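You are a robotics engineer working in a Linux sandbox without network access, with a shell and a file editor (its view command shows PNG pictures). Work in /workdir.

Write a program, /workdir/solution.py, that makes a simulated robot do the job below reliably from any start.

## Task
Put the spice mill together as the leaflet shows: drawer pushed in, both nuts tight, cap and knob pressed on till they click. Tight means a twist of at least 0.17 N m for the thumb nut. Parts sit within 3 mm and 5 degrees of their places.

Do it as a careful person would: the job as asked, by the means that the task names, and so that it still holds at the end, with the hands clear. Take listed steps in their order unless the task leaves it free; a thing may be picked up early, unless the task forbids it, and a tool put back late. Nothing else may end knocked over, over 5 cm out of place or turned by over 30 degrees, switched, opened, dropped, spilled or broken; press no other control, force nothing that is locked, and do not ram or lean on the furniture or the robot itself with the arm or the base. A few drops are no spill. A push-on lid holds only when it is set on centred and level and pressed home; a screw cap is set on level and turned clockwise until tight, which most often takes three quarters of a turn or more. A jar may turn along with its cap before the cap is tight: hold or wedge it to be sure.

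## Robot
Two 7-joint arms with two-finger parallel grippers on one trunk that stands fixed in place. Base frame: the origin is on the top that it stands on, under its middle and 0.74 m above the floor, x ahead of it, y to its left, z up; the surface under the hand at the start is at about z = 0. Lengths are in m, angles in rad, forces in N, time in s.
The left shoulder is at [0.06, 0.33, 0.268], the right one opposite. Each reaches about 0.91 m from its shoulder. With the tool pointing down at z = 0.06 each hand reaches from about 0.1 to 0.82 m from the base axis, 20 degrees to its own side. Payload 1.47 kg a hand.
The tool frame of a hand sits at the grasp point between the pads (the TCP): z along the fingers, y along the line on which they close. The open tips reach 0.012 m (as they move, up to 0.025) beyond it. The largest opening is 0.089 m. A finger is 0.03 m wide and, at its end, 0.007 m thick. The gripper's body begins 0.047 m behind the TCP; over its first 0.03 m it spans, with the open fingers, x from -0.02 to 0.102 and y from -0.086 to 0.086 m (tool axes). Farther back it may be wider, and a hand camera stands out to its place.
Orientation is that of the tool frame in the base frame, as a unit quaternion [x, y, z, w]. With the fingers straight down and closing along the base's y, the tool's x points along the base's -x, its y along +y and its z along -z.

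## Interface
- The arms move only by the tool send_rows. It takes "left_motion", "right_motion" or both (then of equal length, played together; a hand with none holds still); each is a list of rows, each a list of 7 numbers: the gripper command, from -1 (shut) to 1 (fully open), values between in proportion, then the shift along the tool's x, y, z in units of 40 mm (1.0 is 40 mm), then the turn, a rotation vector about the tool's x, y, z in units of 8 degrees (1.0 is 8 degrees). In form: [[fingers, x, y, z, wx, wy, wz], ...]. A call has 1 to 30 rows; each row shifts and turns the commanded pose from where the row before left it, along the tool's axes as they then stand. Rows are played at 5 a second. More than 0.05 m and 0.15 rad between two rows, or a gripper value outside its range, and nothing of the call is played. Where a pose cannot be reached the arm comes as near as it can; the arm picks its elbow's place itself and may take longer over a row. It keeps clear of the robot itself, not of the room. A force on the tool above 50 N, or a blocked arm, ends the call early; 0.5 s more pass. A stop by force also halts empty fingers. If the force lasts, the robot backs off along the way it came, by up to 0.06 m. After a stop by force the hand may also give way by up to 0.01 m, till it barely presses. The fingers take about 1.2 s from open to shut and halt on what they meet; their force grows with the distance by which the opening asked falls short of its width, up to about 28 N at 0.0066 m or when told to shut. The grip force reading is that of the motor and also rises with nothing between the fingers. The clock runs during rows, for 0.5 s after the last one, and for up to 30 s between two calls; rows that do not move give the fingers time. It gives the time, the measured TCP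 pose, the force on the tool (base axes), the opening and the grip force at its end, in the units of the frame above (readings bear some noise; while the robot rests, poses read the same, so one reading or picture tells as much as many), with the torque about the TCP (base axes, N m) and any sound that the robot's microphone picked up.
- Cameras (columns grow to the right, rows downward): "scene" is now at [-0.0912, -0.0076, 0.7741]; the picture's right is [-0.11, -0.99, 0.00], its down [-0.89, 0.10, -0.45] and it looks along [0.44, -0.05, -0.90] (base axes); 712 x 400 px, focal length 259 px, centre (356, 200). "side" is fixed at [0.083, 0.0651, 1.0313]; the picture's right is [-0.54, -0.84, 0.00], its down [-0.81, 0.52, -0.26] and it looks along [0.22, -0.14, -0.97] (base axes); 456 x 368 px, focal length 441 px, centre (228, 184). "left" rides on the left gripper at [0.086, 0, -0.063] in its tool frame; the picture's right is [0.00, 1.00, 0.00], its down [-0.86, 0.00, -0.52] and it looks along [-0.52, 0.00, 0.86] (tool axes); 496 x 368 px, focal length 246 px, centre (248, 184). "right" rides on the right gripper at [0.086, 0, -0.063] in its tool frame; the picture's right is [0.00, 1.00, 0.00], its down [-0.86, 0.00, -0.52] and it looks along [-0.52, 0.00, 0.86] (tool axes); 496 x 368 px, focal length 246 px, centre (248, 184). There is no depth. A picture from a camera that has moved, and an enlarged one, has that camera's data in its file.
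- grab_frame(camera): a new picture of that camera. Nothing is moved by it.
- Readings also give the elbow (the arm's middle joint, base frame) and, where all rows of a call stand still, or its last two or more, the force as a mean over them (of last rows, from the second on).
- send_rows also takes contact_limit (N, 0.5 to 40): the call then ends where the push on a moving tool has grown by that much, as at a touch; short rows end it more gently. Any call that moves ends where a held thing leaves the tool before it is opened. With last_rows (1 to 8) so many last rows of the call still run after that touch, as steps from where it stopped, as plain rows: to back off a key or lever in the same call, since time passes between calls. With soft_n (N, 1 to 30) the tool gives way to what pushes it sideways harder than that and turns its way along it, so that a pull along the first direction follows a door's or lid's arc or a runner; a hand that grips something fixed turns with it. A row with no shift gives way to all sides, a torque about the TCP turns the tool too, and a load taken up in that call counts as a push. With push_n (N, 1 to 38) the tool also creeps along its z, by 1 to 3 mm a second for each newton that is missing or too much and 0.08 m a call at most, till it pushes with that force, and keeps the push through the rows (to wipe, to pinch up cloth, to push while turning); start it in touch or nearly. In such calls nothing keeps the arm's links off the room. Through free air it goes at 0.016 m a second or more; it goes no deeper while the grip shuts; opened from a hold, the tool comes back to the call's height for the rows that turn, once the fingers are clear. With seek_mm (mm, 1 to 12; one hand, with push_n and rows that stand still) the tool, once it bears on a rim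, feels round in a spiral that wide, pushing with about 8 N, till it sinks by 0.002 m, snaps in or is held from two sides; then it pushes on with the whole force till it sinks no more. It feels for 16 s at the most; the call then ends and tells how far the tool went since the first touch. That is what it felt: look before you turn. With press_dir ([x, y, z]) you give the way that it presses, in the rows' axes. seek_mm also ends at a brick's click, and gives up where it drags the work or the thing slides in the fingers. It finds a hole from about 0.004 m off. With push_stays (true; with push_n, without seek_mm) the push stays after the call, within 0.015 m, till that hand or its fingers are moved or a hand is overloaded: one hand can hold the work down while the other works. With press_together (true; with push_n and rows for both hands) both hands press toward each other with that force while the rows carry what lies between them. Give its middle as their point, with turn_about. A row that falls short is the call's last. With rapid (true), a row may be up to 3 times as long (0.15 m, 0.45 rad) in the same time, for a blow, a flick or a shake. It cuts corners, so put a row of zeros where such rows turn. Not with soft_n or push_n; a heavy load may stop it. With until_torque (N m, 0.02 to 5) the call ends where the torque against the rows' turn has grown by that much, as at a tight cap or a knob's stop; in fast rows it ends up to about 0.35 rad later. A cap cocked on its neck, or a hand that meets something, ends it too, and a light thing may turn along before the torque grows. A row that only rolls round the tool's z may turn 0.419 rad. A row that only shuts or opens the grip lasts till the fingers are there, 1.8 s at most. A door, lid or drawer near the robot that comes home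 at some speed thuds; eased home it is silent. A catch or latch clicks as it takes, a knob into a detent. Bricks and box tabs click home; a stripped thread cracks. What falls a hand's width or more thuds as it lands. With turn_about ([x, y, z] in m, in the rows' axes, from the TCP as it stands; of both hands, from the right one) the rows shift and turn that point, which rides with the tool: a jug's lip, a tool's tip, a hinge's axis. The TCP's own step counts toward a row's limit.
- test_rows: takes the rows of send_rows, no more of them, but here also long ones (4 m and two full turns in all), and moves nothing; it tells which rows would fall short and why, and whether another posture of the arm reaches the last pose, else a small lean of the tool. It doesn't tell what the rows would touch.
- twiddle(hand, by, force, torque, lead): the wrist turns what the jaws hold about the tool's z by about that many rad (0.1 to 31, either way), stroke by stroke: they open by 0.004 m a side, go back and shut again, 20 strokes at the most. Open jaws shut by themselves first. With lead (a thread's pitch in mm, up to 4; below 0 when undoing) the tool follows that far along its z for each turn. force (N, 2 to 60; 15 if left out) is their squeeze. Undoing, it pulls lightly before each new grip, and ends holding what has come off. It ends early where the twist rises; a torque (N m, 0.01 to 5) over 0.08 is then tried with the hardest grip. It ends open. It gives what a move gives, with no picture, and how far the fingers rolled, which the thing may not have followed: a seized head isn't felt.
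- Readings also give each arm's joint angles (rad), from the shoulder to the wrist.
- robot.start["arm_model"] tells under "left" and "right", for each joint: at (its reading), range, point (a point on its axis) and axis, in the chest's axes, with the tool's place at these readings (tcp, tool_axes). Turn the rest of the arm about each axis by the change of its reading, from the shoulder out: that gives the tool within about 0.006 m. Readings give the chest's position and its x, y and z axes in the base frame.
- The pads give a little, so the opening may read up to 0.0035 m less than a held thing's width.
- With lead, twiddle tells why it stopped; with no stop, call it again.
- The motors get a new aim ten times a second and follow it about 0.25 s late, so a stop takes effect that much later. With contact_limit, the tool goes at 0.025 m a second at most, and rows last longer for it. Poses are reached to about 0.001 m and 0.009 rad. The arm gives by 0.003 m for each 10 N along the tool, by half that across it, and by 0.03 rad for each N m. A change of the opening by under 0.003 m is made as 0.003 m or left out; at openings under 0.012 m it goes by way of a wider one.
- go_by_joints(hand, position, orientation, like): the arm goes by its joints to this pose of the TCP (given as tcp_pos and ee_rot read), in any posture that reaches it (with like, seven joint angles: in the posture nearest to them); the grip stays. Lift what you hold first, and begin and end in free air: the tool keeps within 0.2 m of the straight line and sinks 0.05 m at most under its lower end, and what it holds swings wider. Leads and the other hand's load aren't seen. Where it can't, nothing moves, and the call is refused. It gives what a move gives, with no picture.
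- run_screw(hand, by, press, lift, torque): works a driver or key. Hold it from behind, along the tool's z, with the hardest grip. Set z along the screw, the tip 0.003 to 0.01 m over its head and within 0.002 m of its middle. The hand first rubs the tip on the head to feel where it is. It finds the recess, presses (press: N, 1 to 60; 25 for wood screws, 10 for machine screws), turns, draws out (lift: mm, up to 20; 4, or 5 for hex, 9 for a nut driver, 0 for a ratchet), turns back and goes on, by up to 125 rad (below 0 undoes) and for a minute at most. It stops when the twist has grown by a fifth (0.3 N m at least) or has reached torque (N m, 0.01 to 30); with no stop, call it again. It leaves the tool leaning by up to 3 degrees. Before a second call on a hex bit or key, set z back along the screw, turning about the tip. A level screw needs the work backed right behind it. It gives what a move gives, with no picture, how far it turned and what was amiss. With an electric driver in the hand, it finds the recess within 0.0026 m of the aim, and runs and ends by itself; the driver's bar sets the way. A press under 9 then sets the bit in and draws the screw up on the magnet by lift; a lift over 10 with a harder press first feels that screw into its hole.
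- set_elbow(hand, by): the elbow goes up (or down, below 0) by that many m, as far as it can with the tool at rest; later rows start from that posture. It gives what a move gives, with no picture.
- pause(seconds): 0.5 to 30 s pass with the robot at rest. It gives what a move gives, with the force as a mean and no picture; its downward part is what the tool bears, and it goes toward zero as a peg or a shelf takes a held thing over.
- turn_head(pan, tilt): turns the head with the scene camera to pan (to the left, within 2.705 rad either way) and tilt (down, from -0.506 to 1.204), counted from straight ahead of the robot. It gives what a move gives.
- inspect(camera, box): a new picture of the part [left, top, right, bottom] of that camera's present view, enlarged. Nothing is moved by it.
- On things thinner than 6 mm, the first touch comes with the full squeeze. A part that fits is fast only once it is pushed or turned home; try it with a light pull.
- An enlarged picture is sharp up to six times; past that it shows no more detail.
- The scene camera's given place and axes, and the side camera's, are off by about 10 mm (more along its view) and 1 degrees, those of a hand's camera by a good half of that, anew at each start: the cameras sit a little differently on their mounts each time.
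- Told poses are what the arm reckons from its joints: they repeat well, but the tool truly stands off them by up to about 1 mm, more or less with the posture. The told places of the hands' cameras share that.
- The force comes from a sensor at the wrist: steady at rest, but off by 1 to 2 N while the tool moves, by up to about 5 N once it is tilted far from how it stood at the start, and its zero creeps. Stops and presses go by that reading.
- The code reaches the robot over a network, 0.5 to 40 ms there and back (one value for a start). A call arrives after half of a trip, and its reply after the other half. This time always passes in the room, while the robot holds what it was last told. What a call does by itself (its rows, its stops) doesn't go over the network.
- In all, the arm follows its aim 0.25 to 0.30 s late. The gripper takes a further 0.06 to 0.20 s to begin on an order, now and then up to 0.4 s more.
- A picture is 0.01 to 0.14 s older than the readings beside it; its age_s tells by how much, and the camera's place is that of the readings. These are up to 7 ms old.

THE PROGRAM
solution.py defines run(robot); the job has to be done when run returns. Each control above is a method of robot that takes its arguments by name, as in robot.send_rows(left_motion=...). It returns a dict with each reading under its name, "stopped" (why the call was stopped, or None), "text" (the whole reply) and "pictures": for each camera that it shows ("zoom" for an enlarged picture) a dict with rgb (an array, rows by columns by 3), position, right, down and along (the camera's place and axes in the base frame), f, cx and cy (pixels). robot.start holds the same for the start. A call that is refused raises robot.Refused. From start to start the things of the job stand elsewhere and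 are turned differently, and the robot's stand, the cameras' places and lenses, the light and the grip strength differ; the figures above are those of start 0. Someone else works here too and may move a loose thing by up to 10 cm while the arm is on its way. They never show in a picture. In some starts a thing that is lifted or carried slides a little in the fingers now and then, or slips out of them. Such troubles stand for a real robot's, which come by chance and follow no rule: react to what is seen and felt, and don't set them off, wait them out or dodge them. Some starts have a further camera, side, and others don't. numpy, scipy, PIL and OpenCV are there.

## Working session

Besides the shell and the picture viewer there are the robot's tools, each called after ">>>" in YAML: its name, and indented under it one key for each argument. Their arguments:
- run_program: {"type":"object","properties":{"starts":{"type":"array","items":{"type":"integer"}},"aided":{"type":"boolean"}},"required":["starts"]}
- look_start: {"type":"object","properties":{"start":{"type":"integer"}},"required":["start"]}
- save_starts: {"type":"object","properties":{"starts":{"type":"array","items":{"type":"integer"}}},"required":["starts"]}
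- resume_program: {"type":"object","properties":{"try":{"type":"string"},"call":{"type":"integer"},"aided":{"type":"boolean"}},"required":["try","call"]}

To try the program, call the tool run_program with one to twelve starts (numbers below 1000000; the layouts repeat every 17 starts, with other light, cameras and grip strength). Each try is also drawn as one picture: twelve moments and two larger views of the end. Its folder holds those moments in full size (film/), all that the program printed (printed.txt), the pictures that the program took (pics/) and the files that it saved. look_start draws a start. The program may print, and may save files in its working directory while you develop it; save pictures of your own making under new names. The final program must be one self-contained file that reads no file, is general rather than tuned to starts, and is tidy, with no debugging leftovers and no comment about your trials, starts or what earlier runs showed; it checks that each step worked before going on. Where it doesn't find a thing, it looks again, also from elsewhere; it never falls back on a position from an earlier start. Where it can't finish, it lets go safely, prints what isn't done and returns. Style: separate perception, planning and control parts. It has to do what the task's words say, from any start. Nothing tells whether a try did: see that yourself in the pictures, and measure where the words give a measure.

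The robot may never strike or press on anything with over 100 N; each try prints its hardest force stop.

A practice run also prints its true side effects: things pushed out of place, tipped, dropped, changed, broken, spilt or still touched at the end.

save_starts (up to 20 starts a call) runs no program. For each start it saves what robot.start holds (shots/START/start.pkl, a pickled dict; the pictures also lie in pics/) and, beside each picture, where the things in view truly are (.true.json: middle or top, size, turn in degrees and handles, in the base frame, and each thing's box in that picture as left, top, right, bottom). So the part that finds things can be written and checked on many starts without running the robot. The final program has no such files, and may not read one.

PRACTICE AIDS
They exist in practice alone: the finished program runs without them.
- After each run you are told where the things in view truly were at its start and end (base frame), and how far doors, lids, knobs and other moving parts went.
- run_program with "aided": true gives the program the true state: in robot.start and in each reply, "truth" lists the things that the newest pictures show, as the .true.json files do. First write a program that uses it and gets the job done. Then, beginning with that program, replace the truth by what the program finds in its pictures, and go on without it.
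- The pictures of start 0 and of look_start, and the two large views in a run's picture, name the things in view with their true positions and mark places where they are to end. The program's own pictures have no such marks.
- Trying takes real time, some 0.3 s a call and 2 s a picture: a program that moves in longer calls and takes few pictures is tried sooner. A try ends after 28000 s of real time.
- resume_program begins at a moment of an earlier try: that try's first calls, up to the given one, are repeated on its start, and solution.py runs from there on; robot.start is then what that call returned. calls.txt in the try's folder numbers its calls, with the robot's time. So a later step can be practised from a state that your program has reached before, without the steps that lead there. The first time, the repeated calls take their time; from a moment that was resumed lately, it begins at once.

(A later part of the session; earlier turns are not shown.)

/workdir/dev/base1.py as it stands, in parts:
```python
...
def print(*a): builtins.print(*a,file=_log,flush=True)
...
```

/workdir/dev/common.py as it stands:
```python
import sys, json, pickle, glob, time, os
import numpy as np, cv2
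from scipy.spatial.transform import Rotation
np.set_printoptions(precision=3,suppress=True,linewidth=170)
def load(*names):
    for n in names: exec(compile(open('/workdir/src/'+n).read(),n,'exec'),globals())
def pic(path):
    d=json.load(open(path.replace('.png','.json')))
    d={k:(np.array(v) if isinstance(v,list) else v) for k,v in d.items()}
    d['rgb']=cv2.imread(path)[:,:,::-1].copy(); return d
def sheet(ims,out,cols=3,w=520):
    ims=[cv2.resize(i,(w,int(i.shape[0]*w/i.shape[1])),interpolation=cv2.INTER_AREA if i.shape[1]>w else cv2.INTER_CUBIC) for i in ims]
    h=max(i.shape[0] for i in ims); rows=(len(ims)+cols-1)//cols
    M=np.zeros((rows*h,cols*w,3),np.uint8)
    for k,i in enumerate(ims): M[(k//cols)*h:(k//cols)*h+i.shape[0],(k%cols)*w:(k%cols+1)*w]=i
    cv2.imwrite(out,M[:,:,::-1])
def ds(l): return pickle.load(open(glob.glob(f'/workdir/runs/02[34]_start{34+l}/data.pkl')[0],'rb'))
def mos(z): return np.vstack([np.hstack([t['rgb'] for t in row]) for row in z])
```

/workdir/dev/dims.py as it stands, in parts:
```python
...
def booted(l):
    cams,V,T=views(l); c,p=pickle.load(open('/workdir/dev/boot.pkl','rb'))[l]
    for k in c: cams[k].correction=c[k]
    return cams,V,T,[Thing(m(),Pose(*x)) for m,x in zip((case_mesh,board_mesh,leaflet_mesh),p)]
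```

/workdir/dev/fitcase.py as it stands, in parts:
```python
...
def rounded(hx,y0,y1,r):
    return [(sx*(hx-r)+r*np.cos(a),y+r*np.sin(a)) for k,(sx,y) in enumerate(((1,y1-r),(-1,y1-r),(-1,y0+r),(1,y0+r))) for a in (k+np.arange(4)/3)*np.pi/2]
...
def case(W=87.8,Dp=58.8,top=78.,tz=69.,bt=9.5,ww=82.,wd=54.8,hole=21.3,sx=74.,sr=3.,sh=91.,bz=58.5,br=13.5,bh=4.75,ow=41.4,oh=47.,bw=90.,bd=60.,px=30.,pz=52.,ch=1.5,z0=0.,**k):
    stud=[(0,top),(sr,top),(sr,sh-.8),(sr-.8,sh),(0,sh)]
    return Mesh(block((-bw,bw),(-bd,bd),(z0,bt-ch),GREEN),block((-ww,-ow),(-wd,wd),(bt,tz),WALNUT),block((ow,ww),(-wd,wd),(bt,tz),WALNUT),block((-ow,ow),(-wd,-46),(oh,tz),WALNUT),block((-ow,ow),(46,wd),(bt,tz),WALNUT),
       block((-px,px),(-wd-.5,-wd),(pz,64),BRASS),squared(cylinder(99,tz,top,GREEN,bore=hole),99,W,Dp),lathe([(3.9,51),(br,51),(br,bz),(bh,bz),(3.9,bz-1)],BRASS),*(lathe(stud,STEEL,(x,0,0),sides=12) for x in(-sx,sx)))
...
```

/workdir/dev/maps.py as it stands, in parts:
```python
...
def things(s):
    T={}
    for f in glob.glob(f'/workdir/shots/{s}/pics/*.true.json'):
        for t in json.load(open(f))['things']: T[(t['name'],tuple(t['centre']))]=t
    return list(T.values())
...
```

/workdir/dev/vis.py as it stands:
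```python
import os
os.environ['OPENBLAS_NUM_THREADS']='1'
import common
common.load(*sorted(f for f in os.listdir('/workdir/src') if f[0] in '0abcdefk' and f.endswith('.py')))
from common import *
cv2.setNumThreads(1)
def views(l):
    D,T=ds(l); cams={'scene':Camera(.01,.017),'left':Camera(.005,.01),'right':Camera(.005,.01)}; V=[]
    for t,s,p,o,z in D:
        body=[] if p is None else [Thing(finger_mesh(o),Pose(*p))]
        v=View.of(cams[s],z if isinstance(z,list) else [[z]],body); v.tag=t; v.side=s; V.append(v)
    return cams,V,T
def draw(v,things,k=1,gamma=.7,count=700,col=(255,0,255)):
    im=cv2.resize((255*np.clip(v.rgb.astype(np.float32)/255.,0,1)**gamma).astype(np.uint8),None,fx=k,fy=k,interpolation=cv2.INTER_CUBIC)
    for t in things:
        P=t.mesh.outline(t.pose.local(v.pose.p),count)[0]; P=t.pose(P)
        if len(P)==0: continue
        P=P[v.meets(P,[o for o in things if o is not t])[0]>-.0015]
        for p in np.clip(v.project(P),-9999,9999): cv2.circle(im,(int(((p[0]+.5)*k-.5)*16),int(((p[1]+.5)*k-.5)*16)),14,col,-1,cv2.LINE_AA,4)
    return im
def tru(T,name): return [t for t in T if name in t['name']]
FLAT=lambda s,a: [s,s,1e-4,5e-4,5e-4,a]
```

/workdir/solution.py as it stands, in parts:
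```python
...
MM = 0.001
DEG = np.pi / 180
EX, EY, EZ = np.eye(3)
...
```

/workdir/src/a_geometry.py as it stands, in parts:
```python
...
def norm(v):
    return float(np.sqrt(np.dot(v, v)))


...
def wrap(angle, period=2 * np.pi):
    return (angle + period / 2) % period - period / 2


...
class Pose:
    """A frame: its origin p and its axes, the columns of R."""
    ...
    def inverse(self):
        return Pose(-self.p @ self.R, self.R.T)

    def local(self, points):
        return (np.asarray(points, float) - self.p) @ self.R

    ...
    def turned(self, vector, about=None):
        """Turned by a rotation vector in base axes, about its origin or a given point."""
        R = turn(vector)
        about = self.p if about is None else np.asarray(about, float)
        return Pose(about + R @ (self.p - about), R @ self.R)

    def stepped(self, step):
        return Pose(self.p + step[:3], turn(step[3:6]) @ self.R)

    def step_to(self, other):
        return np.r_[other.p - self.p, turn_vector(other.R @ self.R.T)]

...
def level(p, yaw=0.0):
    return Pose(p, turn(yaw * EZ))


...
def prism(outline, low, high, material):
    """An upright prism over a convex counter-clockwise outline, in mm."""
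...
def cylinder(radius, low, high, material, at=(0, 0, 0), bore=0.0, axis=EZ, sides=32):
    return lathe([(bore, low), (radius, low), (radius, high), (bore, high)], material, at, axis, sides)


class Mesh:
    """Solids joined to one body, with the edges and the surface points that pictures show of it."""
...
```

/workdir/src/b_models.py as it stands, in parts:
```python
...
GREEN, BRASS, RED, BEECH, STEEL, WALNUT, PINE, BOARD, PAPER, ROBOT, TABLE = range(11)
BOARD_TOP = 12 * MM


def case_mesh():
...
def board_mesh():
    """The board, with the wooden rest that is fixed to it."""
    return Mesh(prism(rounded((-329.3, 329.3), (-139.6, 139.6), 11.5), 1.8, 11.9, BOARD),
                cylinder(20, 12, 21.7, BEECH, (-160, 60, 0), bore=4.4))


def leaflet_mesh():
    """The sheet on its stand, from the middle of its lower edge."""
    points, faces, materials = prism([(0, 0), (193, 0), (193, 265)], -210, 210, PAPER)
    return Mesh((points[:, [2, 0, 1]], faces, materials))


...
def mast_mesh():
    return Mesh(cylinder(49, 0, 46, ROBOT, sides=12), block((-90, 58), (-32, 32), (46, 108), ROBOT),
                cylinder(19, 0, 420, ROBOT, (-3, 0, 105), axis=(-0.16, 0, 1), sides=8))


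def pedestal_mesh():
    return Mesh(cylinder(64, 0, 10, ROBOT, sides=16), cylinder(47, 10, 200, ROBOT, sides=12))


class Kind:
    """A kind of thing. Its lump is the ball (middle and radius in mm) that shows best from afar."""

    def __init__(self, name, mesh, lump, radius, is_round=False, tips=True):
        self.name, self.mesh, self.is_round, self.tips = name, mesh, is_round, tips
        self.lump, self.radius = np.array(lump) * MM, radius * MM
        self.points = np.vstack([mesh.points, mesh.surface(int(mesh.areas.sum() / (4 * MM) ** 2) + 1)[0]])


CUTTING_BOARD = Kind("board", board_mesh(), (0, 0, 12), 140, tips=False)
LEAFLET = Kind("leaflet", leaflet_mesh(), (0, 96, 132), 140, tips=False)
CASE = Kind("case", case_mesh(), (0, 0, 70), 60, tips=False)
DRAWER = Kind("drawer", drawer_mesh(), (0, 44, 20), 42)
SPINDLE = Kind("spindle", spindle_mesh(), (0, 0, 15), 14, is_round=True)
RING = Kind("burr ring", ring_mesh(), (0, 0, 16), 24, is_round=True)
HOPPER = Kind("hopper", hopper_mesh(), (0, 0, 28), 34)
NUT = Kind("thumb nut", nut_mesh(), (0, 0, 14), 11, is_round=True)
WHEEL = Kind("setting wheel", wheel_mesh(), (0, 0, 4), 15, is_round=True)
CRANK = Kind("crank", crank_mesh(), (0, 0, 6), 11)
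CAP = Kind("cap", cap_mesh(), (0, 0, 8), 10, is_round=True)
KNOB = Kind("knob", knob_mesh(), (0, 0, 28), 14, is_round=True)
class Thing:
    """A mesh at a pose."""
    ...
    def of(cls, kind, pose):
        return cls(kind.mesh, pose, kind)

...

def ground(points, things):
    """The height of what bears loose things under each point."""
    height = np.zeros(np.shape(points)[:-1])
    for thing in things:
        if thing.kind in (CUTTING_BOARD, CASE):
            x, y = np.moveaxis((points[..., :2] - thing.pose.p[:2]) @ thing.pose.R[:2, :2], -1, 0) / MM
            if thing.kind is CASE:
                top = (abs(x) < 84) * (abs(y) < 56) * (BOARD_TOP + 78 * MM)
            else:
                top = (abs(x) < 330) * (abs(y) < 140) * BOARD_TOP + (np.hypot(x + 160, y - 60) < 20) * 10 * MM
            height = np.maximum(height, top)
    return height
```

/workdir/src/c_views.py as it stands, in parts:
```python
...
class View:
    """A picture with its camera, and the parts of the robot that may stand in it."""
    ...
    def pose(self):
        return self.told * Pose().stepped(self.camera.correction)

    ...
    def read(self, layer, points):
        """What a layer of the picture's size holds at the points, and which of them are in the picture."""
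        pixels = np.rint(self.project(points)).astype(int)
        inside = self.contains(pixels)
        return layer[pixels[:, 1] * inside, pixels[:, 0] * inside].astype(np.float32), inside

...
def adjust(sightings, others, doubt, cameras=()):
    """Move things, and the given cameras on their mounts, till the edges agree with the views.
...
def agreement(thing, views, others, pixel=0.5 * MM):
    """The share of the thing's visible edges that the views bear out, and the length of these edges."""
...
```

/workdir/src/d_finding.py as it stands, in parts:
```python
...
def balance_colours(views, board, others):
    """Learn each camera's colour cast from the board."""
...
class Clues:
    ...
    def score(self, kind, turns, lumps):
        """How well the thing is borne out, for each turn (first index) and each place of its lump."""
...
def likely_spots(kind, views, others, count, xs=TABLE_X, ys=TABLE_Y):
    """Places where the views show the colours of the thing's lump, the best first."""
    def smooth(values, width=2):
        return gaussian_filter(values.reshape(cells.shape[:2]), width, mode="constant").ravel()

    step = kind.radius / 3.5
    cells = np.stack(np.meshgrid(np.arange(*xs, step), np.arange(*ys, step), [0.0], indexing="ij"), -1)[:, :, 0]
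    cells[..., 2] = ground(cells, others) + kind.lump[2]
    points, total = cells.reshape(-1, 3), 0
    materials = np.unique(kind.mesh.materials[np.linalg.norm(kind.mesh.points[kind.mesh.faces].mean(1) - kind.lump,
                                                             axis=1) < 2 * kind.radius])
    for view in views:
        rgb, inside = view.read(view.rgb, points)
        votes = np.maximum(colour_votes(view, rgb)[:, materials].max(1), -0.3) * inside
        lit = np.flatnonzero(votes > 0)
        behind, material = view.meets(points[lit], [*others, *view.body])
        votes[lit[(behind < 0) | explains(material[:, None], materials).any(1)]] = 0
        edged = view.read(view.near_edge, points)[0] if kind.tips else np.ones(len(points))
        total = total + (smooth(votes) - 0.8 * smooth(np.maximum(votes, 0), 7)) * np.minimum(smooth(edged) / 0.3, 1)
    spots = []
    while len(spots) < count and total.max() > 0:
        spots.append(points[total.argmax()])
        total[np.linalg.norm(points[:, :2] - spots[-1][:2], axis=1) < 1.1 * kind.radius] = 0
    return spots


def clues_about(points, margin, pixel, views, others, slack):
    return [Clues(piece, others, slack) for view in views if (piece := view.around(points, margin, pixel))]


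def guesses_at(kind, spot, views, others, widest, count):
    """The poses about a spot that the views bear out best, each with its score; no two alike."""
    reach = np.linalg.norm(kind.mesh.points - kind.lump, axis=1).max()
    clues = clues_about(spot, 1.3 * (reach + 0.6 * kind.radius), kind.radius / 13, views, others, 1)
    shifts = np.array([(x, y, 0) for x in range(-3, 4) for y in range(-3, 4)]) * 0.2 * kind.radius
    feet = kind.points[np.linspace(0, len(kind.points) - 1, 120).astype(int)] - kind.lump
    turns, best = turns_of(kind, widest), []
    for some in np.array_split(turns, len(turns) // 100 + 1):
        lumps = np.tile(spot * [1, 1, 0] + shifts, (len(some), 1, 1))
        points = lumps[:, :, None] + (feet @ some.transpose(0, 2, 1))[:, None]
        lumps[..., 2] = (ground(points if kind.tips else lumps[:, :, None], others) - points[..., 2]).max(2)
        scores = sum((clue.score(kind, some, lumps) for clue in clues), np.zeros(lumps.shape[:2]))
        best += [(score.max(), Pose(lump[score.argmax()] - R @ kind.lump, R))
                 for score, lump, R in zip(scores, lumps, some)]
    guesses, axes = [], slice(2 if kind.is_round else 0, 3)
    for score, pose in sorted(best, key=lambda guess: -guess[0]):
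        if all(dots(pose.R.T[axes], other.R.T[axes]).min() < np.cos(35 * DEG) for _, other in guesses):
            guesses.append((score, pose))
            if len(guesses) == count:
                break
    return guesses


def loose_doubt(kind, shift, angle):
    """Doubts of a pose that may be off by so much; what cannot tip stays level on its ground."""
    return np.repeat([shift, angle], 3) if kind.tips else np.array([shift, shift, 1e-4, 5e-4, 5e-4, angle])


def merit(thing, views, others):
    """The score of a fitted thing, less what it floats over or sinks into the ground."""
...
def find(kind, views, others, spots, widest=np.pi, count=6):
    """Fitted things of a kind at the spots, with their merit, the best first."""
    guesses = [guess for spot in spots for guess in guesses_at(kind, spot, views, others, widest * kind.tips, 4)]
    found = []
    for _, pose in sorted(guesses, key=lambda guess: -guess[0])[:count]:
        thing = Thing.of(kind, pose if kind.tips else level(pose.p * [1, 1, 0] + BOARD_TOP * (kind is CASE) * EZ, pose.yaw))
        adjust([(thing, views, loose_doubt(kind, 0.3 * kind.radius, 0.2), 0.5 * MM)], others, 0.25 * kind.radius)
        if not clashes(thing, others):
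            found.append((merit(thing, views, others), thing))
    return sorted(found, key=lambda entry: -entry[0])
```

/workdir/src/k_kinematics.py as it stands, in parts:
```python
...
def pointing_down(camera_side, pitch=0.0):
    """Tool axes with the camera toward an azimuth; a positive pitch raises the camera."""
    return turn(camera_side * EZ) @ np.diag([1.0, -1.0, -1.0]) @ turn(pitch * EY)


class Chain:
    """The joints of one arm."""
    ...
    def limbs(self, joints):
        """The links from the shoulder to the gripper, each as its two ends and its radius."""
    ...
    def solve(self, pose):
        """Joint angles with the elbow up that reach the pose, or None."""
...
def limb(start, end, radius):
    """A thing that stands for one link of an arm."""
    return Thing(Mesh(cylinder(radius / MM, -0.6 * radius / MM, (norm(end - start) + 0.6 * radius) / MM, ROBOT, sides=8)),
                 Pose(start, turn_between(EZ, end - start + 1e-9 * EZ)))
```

View /workdir/start0/pics/000_scene.png

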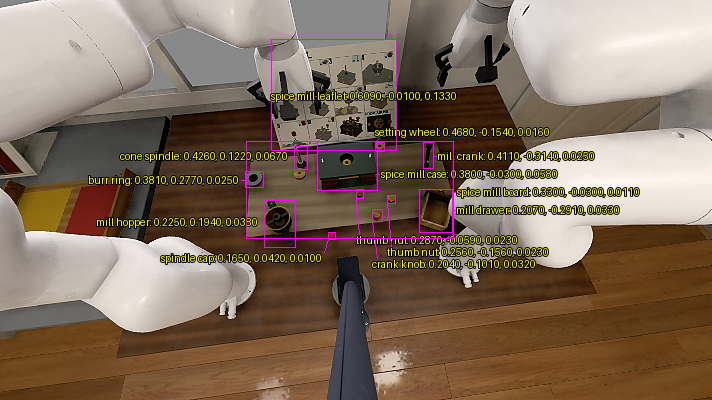

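```bash
cd /workdir/dev; cat dims.py | head -12; time python3 surv.py 6
```

```text
from vis import *
import inspect
def defaults(f): return {k:float(p.default) for k,p in inspect.signature(f).parameters.items() if isinstance(p.default,(int,float))}
def fitdims(groups,dims,free,cams=(),sched=((.5,4),(.25,4),(.25,3),(.25,3),(.25,3),(.25,2),(.25,2)),sig=1.5):
    """groups: (builder, thing, views, doubt6, shake, others)"""
    nd=len(free); N=nd+6*len(groups)+6*len(cams); d0=dict(dims); p0=[g[1].pose for g in groups]
    for px,reach in sched:
        H=np.zeros((N,N)); b=np.zeros(N); cache={}
        for gi,(bf,th,vs,doubt,shake,others) in enumerate(groups):
            if bf not in cache:
                m=bf(**dims); own=defaults(bf); cache[bf]=(m,[(bf(**{**dims,k:dims[k]+.01}).points-m.points)/.01 if k in own else 0*m.points for k in free])
            m,dm=cache[bf]; th.mesh=m; o=nd+6*gi
 6 oard:18/0,0.38[BAD 65 0 1] flet:1/-1,0.23[BAD 83 0 27] case:34/0,0.40[BAD 10 0 179] |67.9 86.5 1.4| pper:22/0,0.55 awer:24/0,0.50[BAD 8 6 1] rank:20/7,0.54[BAD 5 21 1](3s) ring:6/2,0.41[BAD 482 87 0] ndle:9/7,0.41[BAD 105 97 0](4s) heel:16/5,0.81  nut:29/20,0.69  nut:20/0,0.67 cap:19/0,0.58[BAD 3 14 0] knob:17/10,0.60(4s) 25
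real	0m25.217s
user	0m24.542s
sys	0m0.656s
```

View /workdir/pics/m.png

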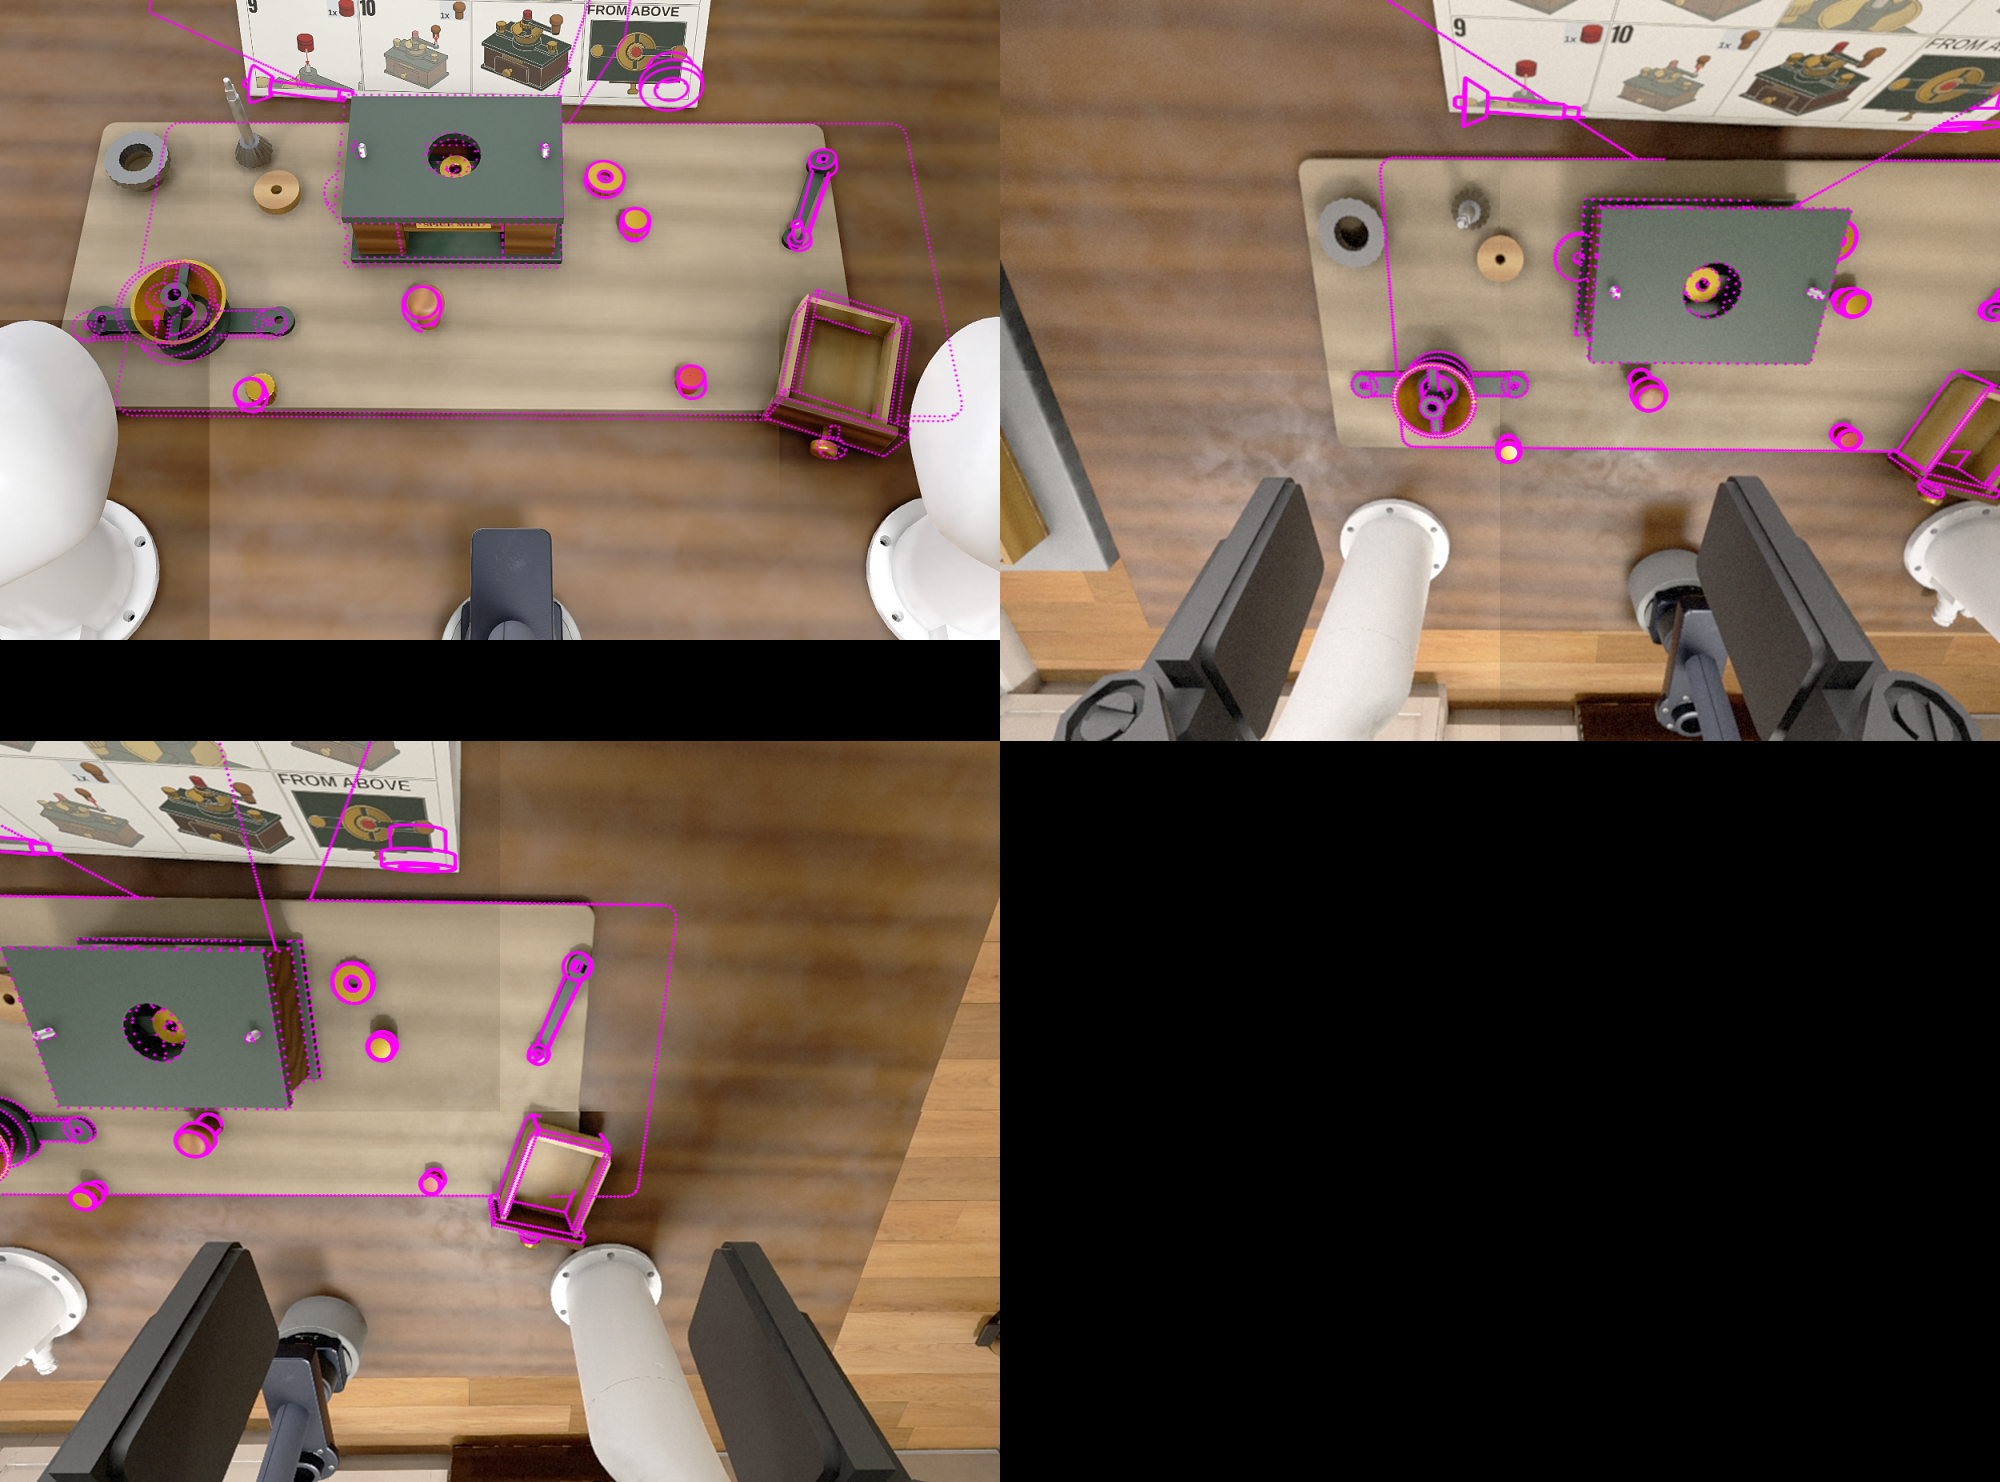

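```bash
cd /workdir; ls runs/023_start40 runs/023_start40/pics | head -30; sed -n 12,40p dev/dims.py | tail -12; cd dev; python3 - <<'E'
from vis import *
B=pickle.load(open('boot.pkl','rb'))
for l in range(17):
    c=B[l][0]['scene']; T=ds(l)[1]; lf=tru(T,'leaflet')[0]; b=tru(T,'board')[0]
    print(l,(c[:3]*1000).round(0),(c[3:]/DEG).round(1),'leaf',np.round(lf['centre'],3),lf['yaw'],'board',np.round(b['centre'],3),b['yaw'])
E
```

```text
runs/023_start40:
calls.txt
data.pkl
film
film.png
log.txt
pics
printed.txt
solution.py

runs/023_start40/pics:
000_left.json
000_left.png
000_right.json
000_right.png
000_scene.json
000_scene.png
000_side.json
000_side.png
005_zoom.json
005_zoom.png
006_zoom.json
006_zoom.png
007_zoom.json
007_zoom.png
008_zoom.json
008_zoom.png
009_zoom.json
009_zoom.png
010_zoom.json
            s=np.array(doubt)**-2.; H[o:o+6,o:o+6]+=np.diag(s); b[o:o+6]-=p0[gi].step_to(th.pose)*s
        for k,n in enumerate(free): H[k,k]+=sig**-2; b[k]-=(dims[n]-d0[n])/sig**2
        for ci,c in enumerate(cams): o=nd+6*len(groups)+6*ci; H[o:o+6,o:o+6]+=np.diag(c.doubt**-2); b[o:o+6]-=c.correction/c.doubt**2
        x=np.linalg.solve(H,b)
        for k,n in enumerate(free): dims[n]+=x[k]
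        for gi,g in enumerate(groups): g[1].pose=g[1].pose.stepped(x[nd+6*gi:nd+6*gi+6])
        for ci,c in enumerate(cams): o=nd+6*len(groups)+6*ci; c.correction=c.correction+x[o:o+6]
    sd=np.sqrt(np.diag(np.linalg.inv(H))); print(' '.join(f'{k}={dims[k]:.2f}({sd[i]:.2f})' for i,k in enumerate(free)))
def booted(l):
    cams,V,T=views(l); c,p=pickle.load(open('/workdir/dev/boot.pkl','rb'))[l]
    for k in c: cams[k].correction=c[k]
    return cams,V,T,[Thing(m(),Pose(*x)) for m,x in zip((case_mesh,board_mesh,leaflet_mesh),p)]
0 [ -3.  -9. -15.] [-0.8 -0.2 -0.9] leaf [ 0.609 -0.01   0.133] -88.0 board [ 0.33  -0.03   0.011] -90.0
1 [  1. -21.  11.] [-1.9 -0.1  0.6] leaf [0.607 0.007 0.133] -90.0 board [0.33  0.02  0.011] -90.0
2 [-4.  4. 18.] [-0.2 -0.2  0.4] leaf [ 0.549 -0.074  0.133] -91.0 board [ 0.283 -0.041  0.011] -91.0
3 [-2. 24.  7.] [ 1.8 -0.1 -1.1] leaf [0.61  0.021 0.133] -91.0 board [0.33  0.02  0.011] -90.0
4 [ -5. -16.  -8.] [-0.8  0.6  0.4] leaf [0.614 0.074 0.133] -90.0 board [0.327 0.013 0.011] -89.0
5 [-8. -0.  3.] [ 0.  -0.1 -0.2] leaf [0.61  0.002 0.133] -90.0 board [0.33  0.04  0.011] -91.0
6 [-1. 16.  7.] [ 1.2 -0.7  0.2] leaf [0.6   0.031 0.133] -92.0 board [0.334 0.045 0.011] -91.0
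7 [-6.  4. 12.] [-0.   0.2 -0.2] leaf [0.616 0.035 0.133] -89.0 board [0.33  0.02  0.011] -90.0
8 [4. 7. 2.] [ 0.3 -0.1  0.2] leaf [0.597 0.023 0.133] -89.0 board [0.33  0.013 0.011] -91.0
9 [-11.  17.   4.] [ 1.1  0.8 -0.4] leaf [0.59  0.051 0.133] -90.0 board [0.328 0.022 0.011] -89.0
10 [-7. -4.  6.] [-0.6  0.5  0.6] leaf [0.608 0.082 0.133] -92.0 board [0.321 0.101 0.011] -94.0
11 [-17. -10.  -3.] [-0.4  0.8  1.1] leaf [0.605 0.07  0.133] -90.0 board [0.345 0.07  0.011] -89.0
12 [ 3. 11.  1.] [ 0.4 -0.4  0.9] leaf [0.606 0.03  0.133] -88.0 board [0.323 0.044 0.011] -89.0
13 [-0.  4.  2.] [-0.2 -0.  -0.5] leaf [0.611 0.017 0.133] -89.0 board [0.324 0.036 0.011] -88.0
14 [5. 6. 5.] [ 0.8 -0.4 -0.3] leaf [0.6   0.042 0.133] -93.0 board [0.33  0.02  0.011] -90.0
15 [-1. -6. -8.] [-0.4 -0.7  0.1] leaf [ 0.554 -0.117  0.133] -89.0 board [ 0.28  -0.08   0.011] -90.0
16 [5. 8. 5.] [ 0.3 -0.8  1.1] leaf [0.605 0.02  0.133] -90.0 board [0.33  0.008 0.011] -88.0
```

```bash
cd /workdir/dev; cat > t.py <<'E'
from surv import *
ims=[]
for l in (6,9):
    cams,V,T,(case,board,leaf)=booted(l); v=V[0]
    ims.append(draw(v,[case,board],count=900)[100:620,450:1700])
sheet(ims,'/workdir/pics/m.png',1,1500)
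E
python3 t.py
```

```text
(no output)
```

View /workdir/pics/m.png

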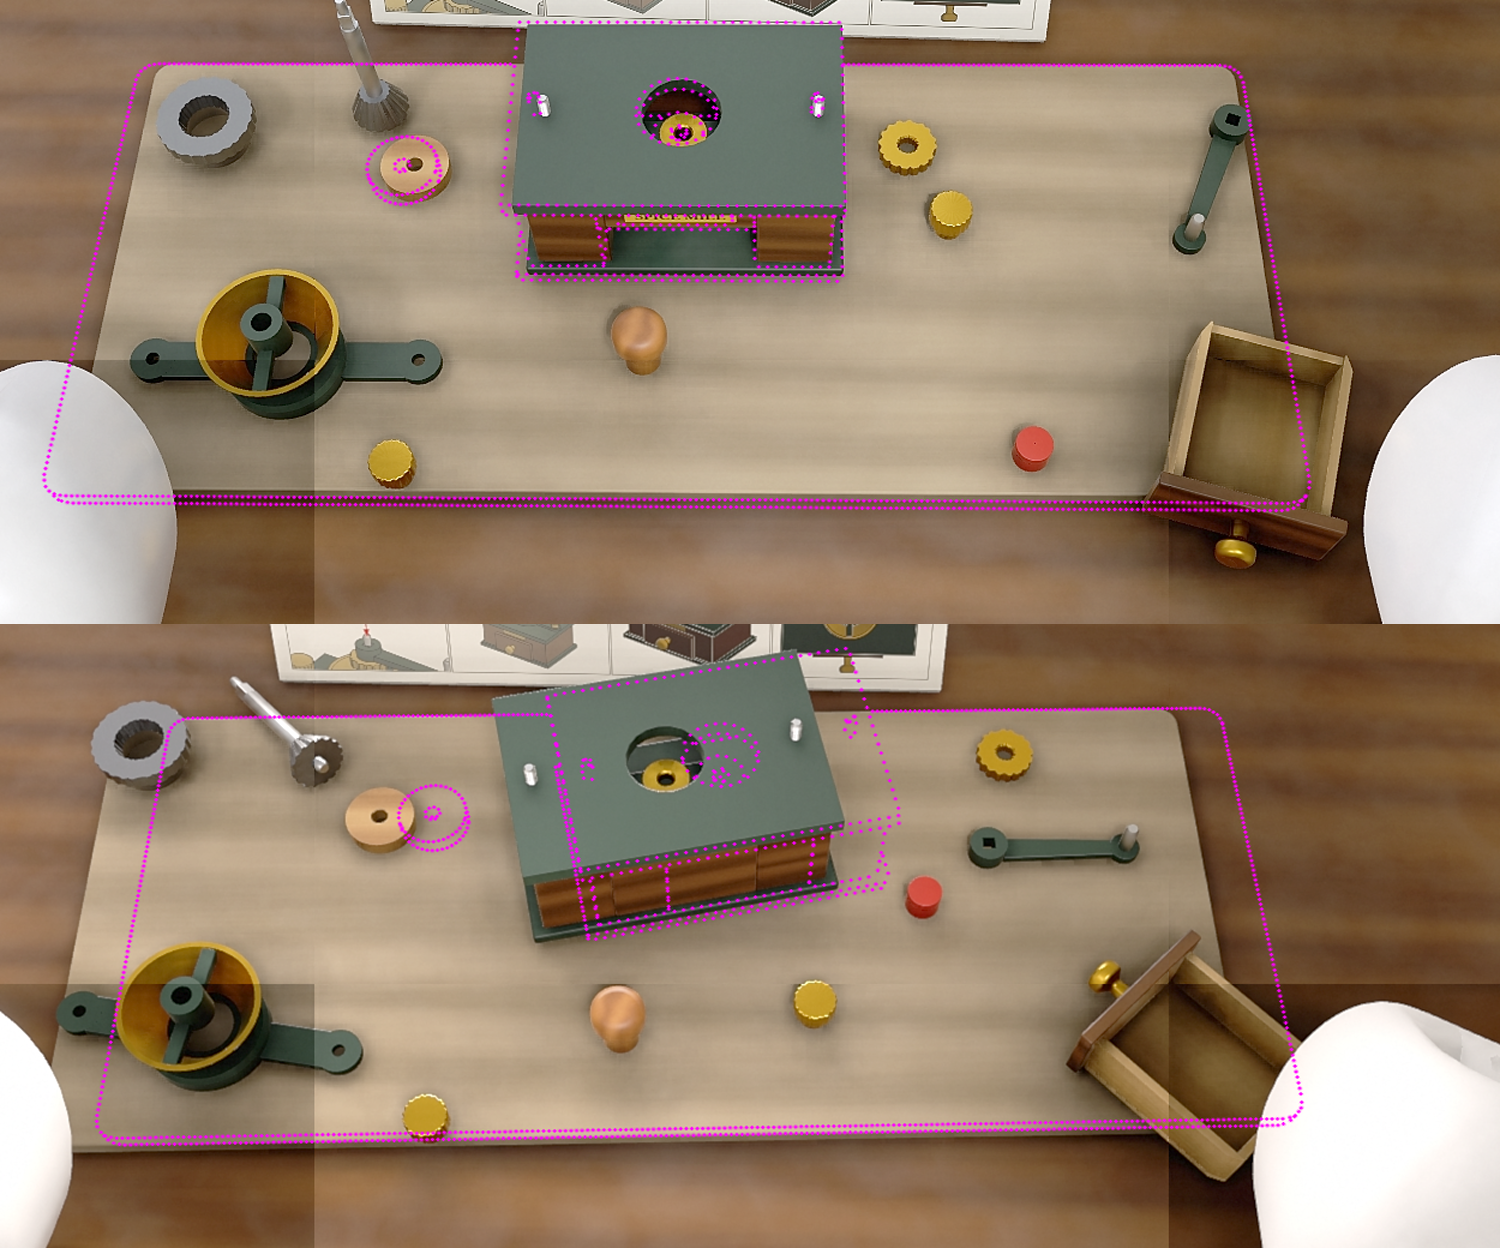

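```bash
cd /workdir; python3 - <<'E'
import re
p='src/b_models.py'; s=open(p).read()
s=s.replace('''    """The board, with the wooden rest that is fixed to it."""
    return Mesh(prism(rounded((-329.3, 329.3), (-139.6, 139.6), 11.5), 1.8, 11.9, BOARD),
                cylinder(20, 12, 21.7, BEECH, (-160, 60, 0), bore=4.4))
''','''    return Mesh(prism(rounded((-329.3, 329.3), (-139.6, 139.6), 11.5), 1.8, 11.9, BOARD))


def rest_mesh():
    """The wooden rest that is fixed to the board."""
    return Mesh(cylinder(20, 0, 9.7, BEECH, bore=4.4))
''')
s=s.replace('''    """A kind of thing. Its lump is the ball (middle and radius in mm) that shows best from afar."""

    def __init__(self, name, mesh, lump, radius, is_round=False, tips=True):
        self.name, self.mesh, self.is_round, self.tips = name, mesh, is_round, tips
''','''    """A kind of thing. Its lump is the ball (middle and radius in mm) that shows best from afar.

    A kind with a floor stands level at that height; the others may lie in any way.
    """

    def __init__(self, name, mesh, lump, radius, is_round=False, floor=None):
        self.name, self.mesh, self.is_round, self.floor, self.tips = name, mesh, is_round, floor, floor is None
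''')
s=s.replace('''CUTTING_BOARD = Kind("board", board_mesh(), (0, 0, 12), 140, tips=False)
LEAFLET = Kind("leaflet", leaflet_mesh(), (0, 96, 132), 140, tips=False)
CASE = Kind("case", case_mesh(), (0, 0, 70), 60, tips=False)
''','''CUTTING_BOARD = Kind("board", board_mesh(), (0, 0, 12), 140, floor=0)
REST = Kind("rest", rest_mesh(), (0, 0, 8), 20, is_round=True, floor=BOARD_TOP)
LEAFLET = Kind("leaflet", leaflet_mesh(), (0, 96, 132), 140, floor=0)
CASE = Kind("case", case_mesh(), (0, 0, 70), 60, floor=BOARD_TOP)
''')
i=s.index('def ground(')
s=s[:i]+'''def ground(points, things):
    """The height of what bears loose things under each point."""
    height = np.zeros(np.shape(points)[:-1])
    for thing in things:
        if thing.kind in (CUTTING_BOARD, REST, CASE):
            x, y = np.moveaxis((points[..., :2] - thing.pose.p[:2]) @ thing.pose.R[:2, :2], -1, 0)
            half_x, half_y, top = thing.mesh.corners.max(0)
            over = np.hypot(x, y) < half_x if thing.kind.is_round else (abs(x) < half_x) & (abs(y) < half_y)
            height = np.maximum(height, over * (thing.kind.floor + min(top, CASE_TOP)))
    return height
'''
s=s.replace("BOARD_TOP = 12 * MM\n","BOARD_TOP, CASE_TOP = 12 * MM, 78 * MM\n")
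open(p,'w').write(s)
p='src/d_finding.py'; s=open(p).read()
s=s.replace("cells[..., 2] = ground(cells, others) + kind.lump[2]","cells[..., 2] = (ground(cells, others) if kind.tips else kind.floor) + kind.lump[2]")
s=s.replace('''        lumps[..., 2] = (ground(points if kind.tips else lumps[:, :, None], others) - points[..., 2]).max(2)
''','''        lumps[..., 2] = (ground(points, others) - points[..., 2]).max(2) if kind.tips else spot[2]
''')
s=s.replace('''def loose_doubt(''','''def climb(things, clues, pivot, doubt, rounds=6, tries=400):
    """The motion of the things, within the doubt about the pivot, that the clues bear out best."""
    random, middle, spread = np.random.default_rng(0), np.zeros(6), np.eye(6)
    for _ in range(rounds):
        draws = random.multivariate_normal(middle, spread, tries)
        shifts, turns = (draws * doubt)[:, :3], Rotation.from_rotvec((draws * doubt)[:, 3:]).as_matrix()
        scores = sum(clue.score(thing.kind, turns @ thing.pose.R,
                                (pivot + shifts + turns @ (thing.pose(thing.kind.lump) - pivot))[:, None])[:, 0]
                     / thing.kind.radius for thing in things for clue in clues)
        best = draws[np.argsort(-scores)[:tries // 16]]
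        middle, spread = best.mean(0), 1.5 * np.cov(best.T)
    return Pose(pivot).stepped(middle * doubt) * Pose(-pivot)


def aim_camera(view, landmarks, others):
    """Correct a camera roughly, so that its view shows the landmarks where they are."""
    corners = np.vstack([thing.pose(thing.mesh.corners) for thing in landmarks])
    for pixel, share in ((6 * MM, 1.0), (2.5 * MM, 0.5)):
        clues = clues_about(corners, 12 * pixel, pixel, [view], others, 1)
        motion = climb(landmarks, clues, view.pose.p, view.camera.doubt * share, rounds=8, tries=800)
        view.camera.correction = Pose().step_to(view.told.inverse() * motion.inverse() * view.pose)


def loose_doubt(''')
s=s.replace('''        thing = Thing.of(kind, pose if kind.tips else level(pose.p * [1, 1, 0] + BOARD_TOP * (kind is CASE) * EZ, pose.yaw))
        adjust([(thing, views, loose_doubt(kind, 0.3 * kind.radius, 0.2), 0.5 * MM)], others, 0.25 * kind.radius)
''','''        thing = Thing.of(kind, pose)
        if not kind.tips:
            clues = clues_about(pose(kind.mesh.corners), kind.radius, kind.radius / 20, views, others, 1)
            thing.pose = climb([thing], clues, thing.middle, loose_doubt(kind, 0.4 * kind.radius, 0.1)) * pose
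        adjust([(thing, views, loose_doubt(kind, 0.3 * kind.radius, 0.2), 0.5 * MM)], others, 0.25 * kind.radius)
''')
s=s.replace("np.array([shift, shift, 1e-4, 5e-4, 5e-4, angle])","np.array([shift, shift, 1e-5, 1e-5, 1e-5, angle])")
open(p,'w').write(s)
E
cd dev; cat > boot.py <<'E'
"""full un-aided boot: fixtures + calibration, on the data set"""
from dims import *
st=pickle.load(open('/workdir/shots/0/start.pkl','rb')); CH={s:Chain(st['arm_model'][s],Pose([0,0,.268])) for s in('left','right')}
STAT=[Thing(mast_mesh(),Pose())]+[Thing(pedestal_mesh(),Pose([.06,y,0])) for y in(.33,-.33)]
KIND={'mill drawer':DRAWER,'cone spindle':SPINDLE,'burr ring':RING,'mill hopper':HOPPER,'thumb nut':NUT,'setting wheel':WHEEL,'mill crank':CRANK,'spindle cap':CAP,'crank knob':KNOB,'spice mill case':CASE,'spice mill board':CUTTING_BOARD,'spice mill leaflet':LEAFLET}
def bodies(l,V):
    for v,(t,s,p,o,z) in zip(V,ds(l)[0]):
        P={k:Pose([.30,g*.46,.38],pointing_down(0)) for k,g in(('left',1),('right',-1))}
        if p is not None: P[s]=Pose(*p)
        if t in('head','survey'): v.body=v.body+[limb(*x) for k in P for x in CH[k].limbs(CH[k].solve(P[k]))[:5]]
def judge(th,T):
    c=[t for t in T if KIND[t['name']] is th.kind]
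    if not c: return 0,0,0
    t=min(c,key=lambda t:norm(th.middle-t['centre']))
    return norm(th.middle-t['centre'])*1000,abs(th.pose.tilt/DEG-t['tilt']),0 if th.kind.is_round else abs(wrap(th.pose.yaw-t['yaw']*DEG,np.pi if th.kind in(HOPPER,CUTTING_BOARD) else 2*np.pi))/DEG
def boot(l,show=False):
    t0=time.time(); cams,V,T=views(l); bodies(l,V); things=list(STAT); txt=f'{l:2d}'
    whole=View.of(cams['scene'],[[pic(glob.glob(f'/workdir/runs/02[34]_start{34+l}/pics/000_scene.png')[0])]],[])
    if l>=0:
        whole.body=[]
    head=V[0]; hands=[v for v in V if v.tag=='survey']; wide=[head]+hands; close=[v for v in V if v.tag=='case']
    def one(kind,n,vs,**k):
        nonlocal txt
        f=find(kind,vs,things,likely_spots(kind,vs,things,n,**k),count=3); m,th=f[0]; txt+=f' {kind.name[-4:]}:{m:.0f}[%.0f %.0f]'%judge(th,T)[::2]; things.append(th); return th
    board=one(CUTTING_BOARD,2,hands); balance_colours(wide,board,STAT); case=one(CASE,2,hands)
    fing=[]
    for v in V:
        if v.tag=='fingers': fing.append((v.body[0],[v],[1e-6]*6,.05*MM)); v.body=[]
    S=[(case,close+hands,loose_doubt(CASE,.01,.05),.6*MM),(board,hands,loose_doubt(CASE,.01,.05),.6*MM)]; hc=[cams['left'],cams['right']]
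    adjust(S,things,.012,hc)
    m=[merit(Thing.of(CASE,case.pose.turned(a*EZ)),close,things[:-1]) for a in(0,np.pi)]; txt+=' flip %.0f %.0f'%tuple(m)
    if m[1]>m[0]: case.pose=case.pose.turned(np.pi*EZ)
    adjust(fing,[],.005,hc); adjust(S+fing,things,.003,hc)
    aim_camera(head,[case,board],STAT)
    S=[(case,close+wide,*S[0][2:]),(board,wide,*S[1][2:])]
    adjust(S+fing,things,.006,list(cams.values()))
    rest=one(REST,3,wide); leaf=one(LEAFLET,2,[whole]+wide,xs=(0,.9))
    txt+=' | case %.1f %.1f board %.1f'%(*judge(case,T)[::2],judge(board,T)[0])+' rest '+str(np.abs(board.pose.local(rest.pose.p)[:2]*1000).round(0))
    txt+=' ag '+str(np.round([agreement(case,close,things)[0],agreement(case,[head],things)[0],agreement(board,[head],things)[0],*[agreement(f[0],f[1],[],.25*MM)[0] for f in fing]],2))
    print(txt,round(time.time()-t0),flush=True)
    pickle.dump(({k:(c.correction,c.cast) for k,c in cams.items()},[(t.kind.name,t.pose.p,t.pose.R) for t in things[3:]]),open(f'boot/{l}.pkl','wb'))
    if show: sheet([draw(whole,things[3:],2),draw(head,things[3:])[:,450:1700]],'/workdir/pics/m.png',1,1300)
def booted(l):
    cams,V,T=views(l); bodies(l,V); c,p=pickle.load(open(f'/workdir/dev/boot/{l}.pkl','rb')); K={k.name:k for k in(CUTTING_BOARD,CASE,REST,LEAFLET)}
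    for k in c: cams[k].correction,cams[k].cast=c[k]
    return cams,V,T,STAT+[Thing.of(K[n],Pose(a,b)) for n,a,b in p]
if __name__=='__main__':
    for l in map(int,sys.argv[1:]): boot(l,len(sys.argv)==2)
E
mkdir -p boot; (python3 boot.py 0 1 2 3 4 5 6 7 8 > a.txt 2>&1 & python3 boot.py 9 10 11 12 13 14 15 16 > b.txt 2>&1; wait); cat a.txt b.txt
```

```text
 0 oard:13[8 1] case:36[4 2] flip 210 209 rest:6[0 0] flet:11[10 10] | case 0.9 0.2 board 4.1 rest [322. 422.] ag [0.71 0.86 0.85 0.77 0.88 0.61 0.75] 7
 1 oard:10[8 0] case:33[6 0] flip 217 206 rest:7[0 0] flet:14[10 3] | case 1.0 0.2 board 4.3 rest [310. 423.] ag [0.67 0.9  0.86 0.71 0.86 0.79 0.82] 6
 2 oard:14[5 0] case:38[7 0] flip 209 209 rest:2[0 0] flet:14[6 0] | case 1.1 0.1 board 4.5 rest [ 63. 247.] ag [0.68 0.88 0.9  0.85 0.89 0.6  0.69] 6
 3 oard:12[7 0] case:30[8 3] flip 199 194 rest:6[0 0] flet:8[16 7] | case 0.6 0.0 board 4.2 rest [226. 247.] ag [0.73 0.84 0.56 0.7  0.91 0.73 0.82] 5
 4 oard:13[7 0] case:27[5 180] flip 202 211 rest:6[0 0] flet:11[3 1] | case 0.8 0.4 board 4.3 rest [276. 425.] ag [0.84 0.87 0.91 0.82 0.79 0.87 0.86] 5
 5 oard:14[13 0] case:41[10 0] flip 177 175 rest:5[0 0] flet:8[9 3] | case 1.6 0.1 board 4.6 rest [339. 420.] ag [0.65 0.84 0.87 0.77 0.86 0.77 0.85] 5
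 6 oard:13[31 0] case:29[9 180] flip 179 190 rest:6[0 0] flet:8[563 24] | case 1.7 0.4 board 23.6 rest [317. 422.] ag [0.79 0.71 0.57 0.84 0.89 0.81 0.88] 5
 7 oard:10[8 1] case:28[10 180] flip 201 211 rest:5[0 0] flet:6[490 4] | case 0.8 0.2 board 4.4 rest [150. 248.] ag [0.78 0.79 0.64 0.62 0.84 0.69 0.78] 5
 8 oard:14[17 0] case:39[4 0] flip 208 202 rest:5[0 0] flet:6[13 176] | case 1.6 0.1 board 19.5 rest [253. 424.] ag [0.78 0.78 0.67 0.69 0.84 0.77 0.82] 6
 9 oard:12[6 1] case:33[6 180] flip 199 210 rest:6[0 0] flet:12[11 1] | case 1.0 0.2 board 4.3 rest [281. 413.] ag [0.76 0.82 0.62 0.78 0.81 0.88 0.85] 7
10 oard:12[18 0] case:34[4 180] flip 195 206 rest:6[0 0] flet:9[7 3] | case 1.1 0.2 board 13.3 rest [669.  43.] ag [0.64 0.78 0.54 0.68 0.85 0.46 0.74] 7
11 oard:9[8 0] case:32[6 180] flip 182 192 rest:6[0 0] flet:10[15 4] | case 0.5 0.3 board 4.2 rest [233. 430.] ag [0.76 0.87 0.84 0.88 0.88 0.77 0.74] 6
12 oard:14[9 1] case:24[6 0] flip 212 205 rest:6[0 0] flet:18[3 1] | case 1.4 0.2 board 4.2 rest [328. 418.] ag [0.81 0.78 0.59 0.7  0.82 0.52 0.82] 5
13 oard:10[5 1] case:28[1 2] flip 212 204 rest:7[0 0] flet:9[657 34] | case 0.6 0.5 board 4.2 rest [268. 409.] ag [0.74 0.81 0.85 0.84 0.89 0.62 0.81] 5
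14 oard:16[8 1] case:38[4 1] flip 207 205 rest:7[0 0] flet:7[455 9] | case 0.8 0.1 board 4.4 rest [311. 420.] ag [0.6  0.76 0.43 0.69 0.87 0.79 0.75] 5
15 oard:14[9 0] case:35[6 180] flip 201 210 rest:9[0 0] flet:19[7 0] | case 0.7 0.2 board 4.2 rest [160.  60.] ag [0.64 0.94 0.93 0.63 0.8  0.59 0.77] 7
16 oard:11[8 1] case:42[8 1] flip 211 211 rest:5[0 0] flet:16[7 3] | case 0.7 0.3 board 4.5 rest [294. 412.] ag [0.71 0.77 0.79 0.8  0.86 0.71 0.8 ] 6
```

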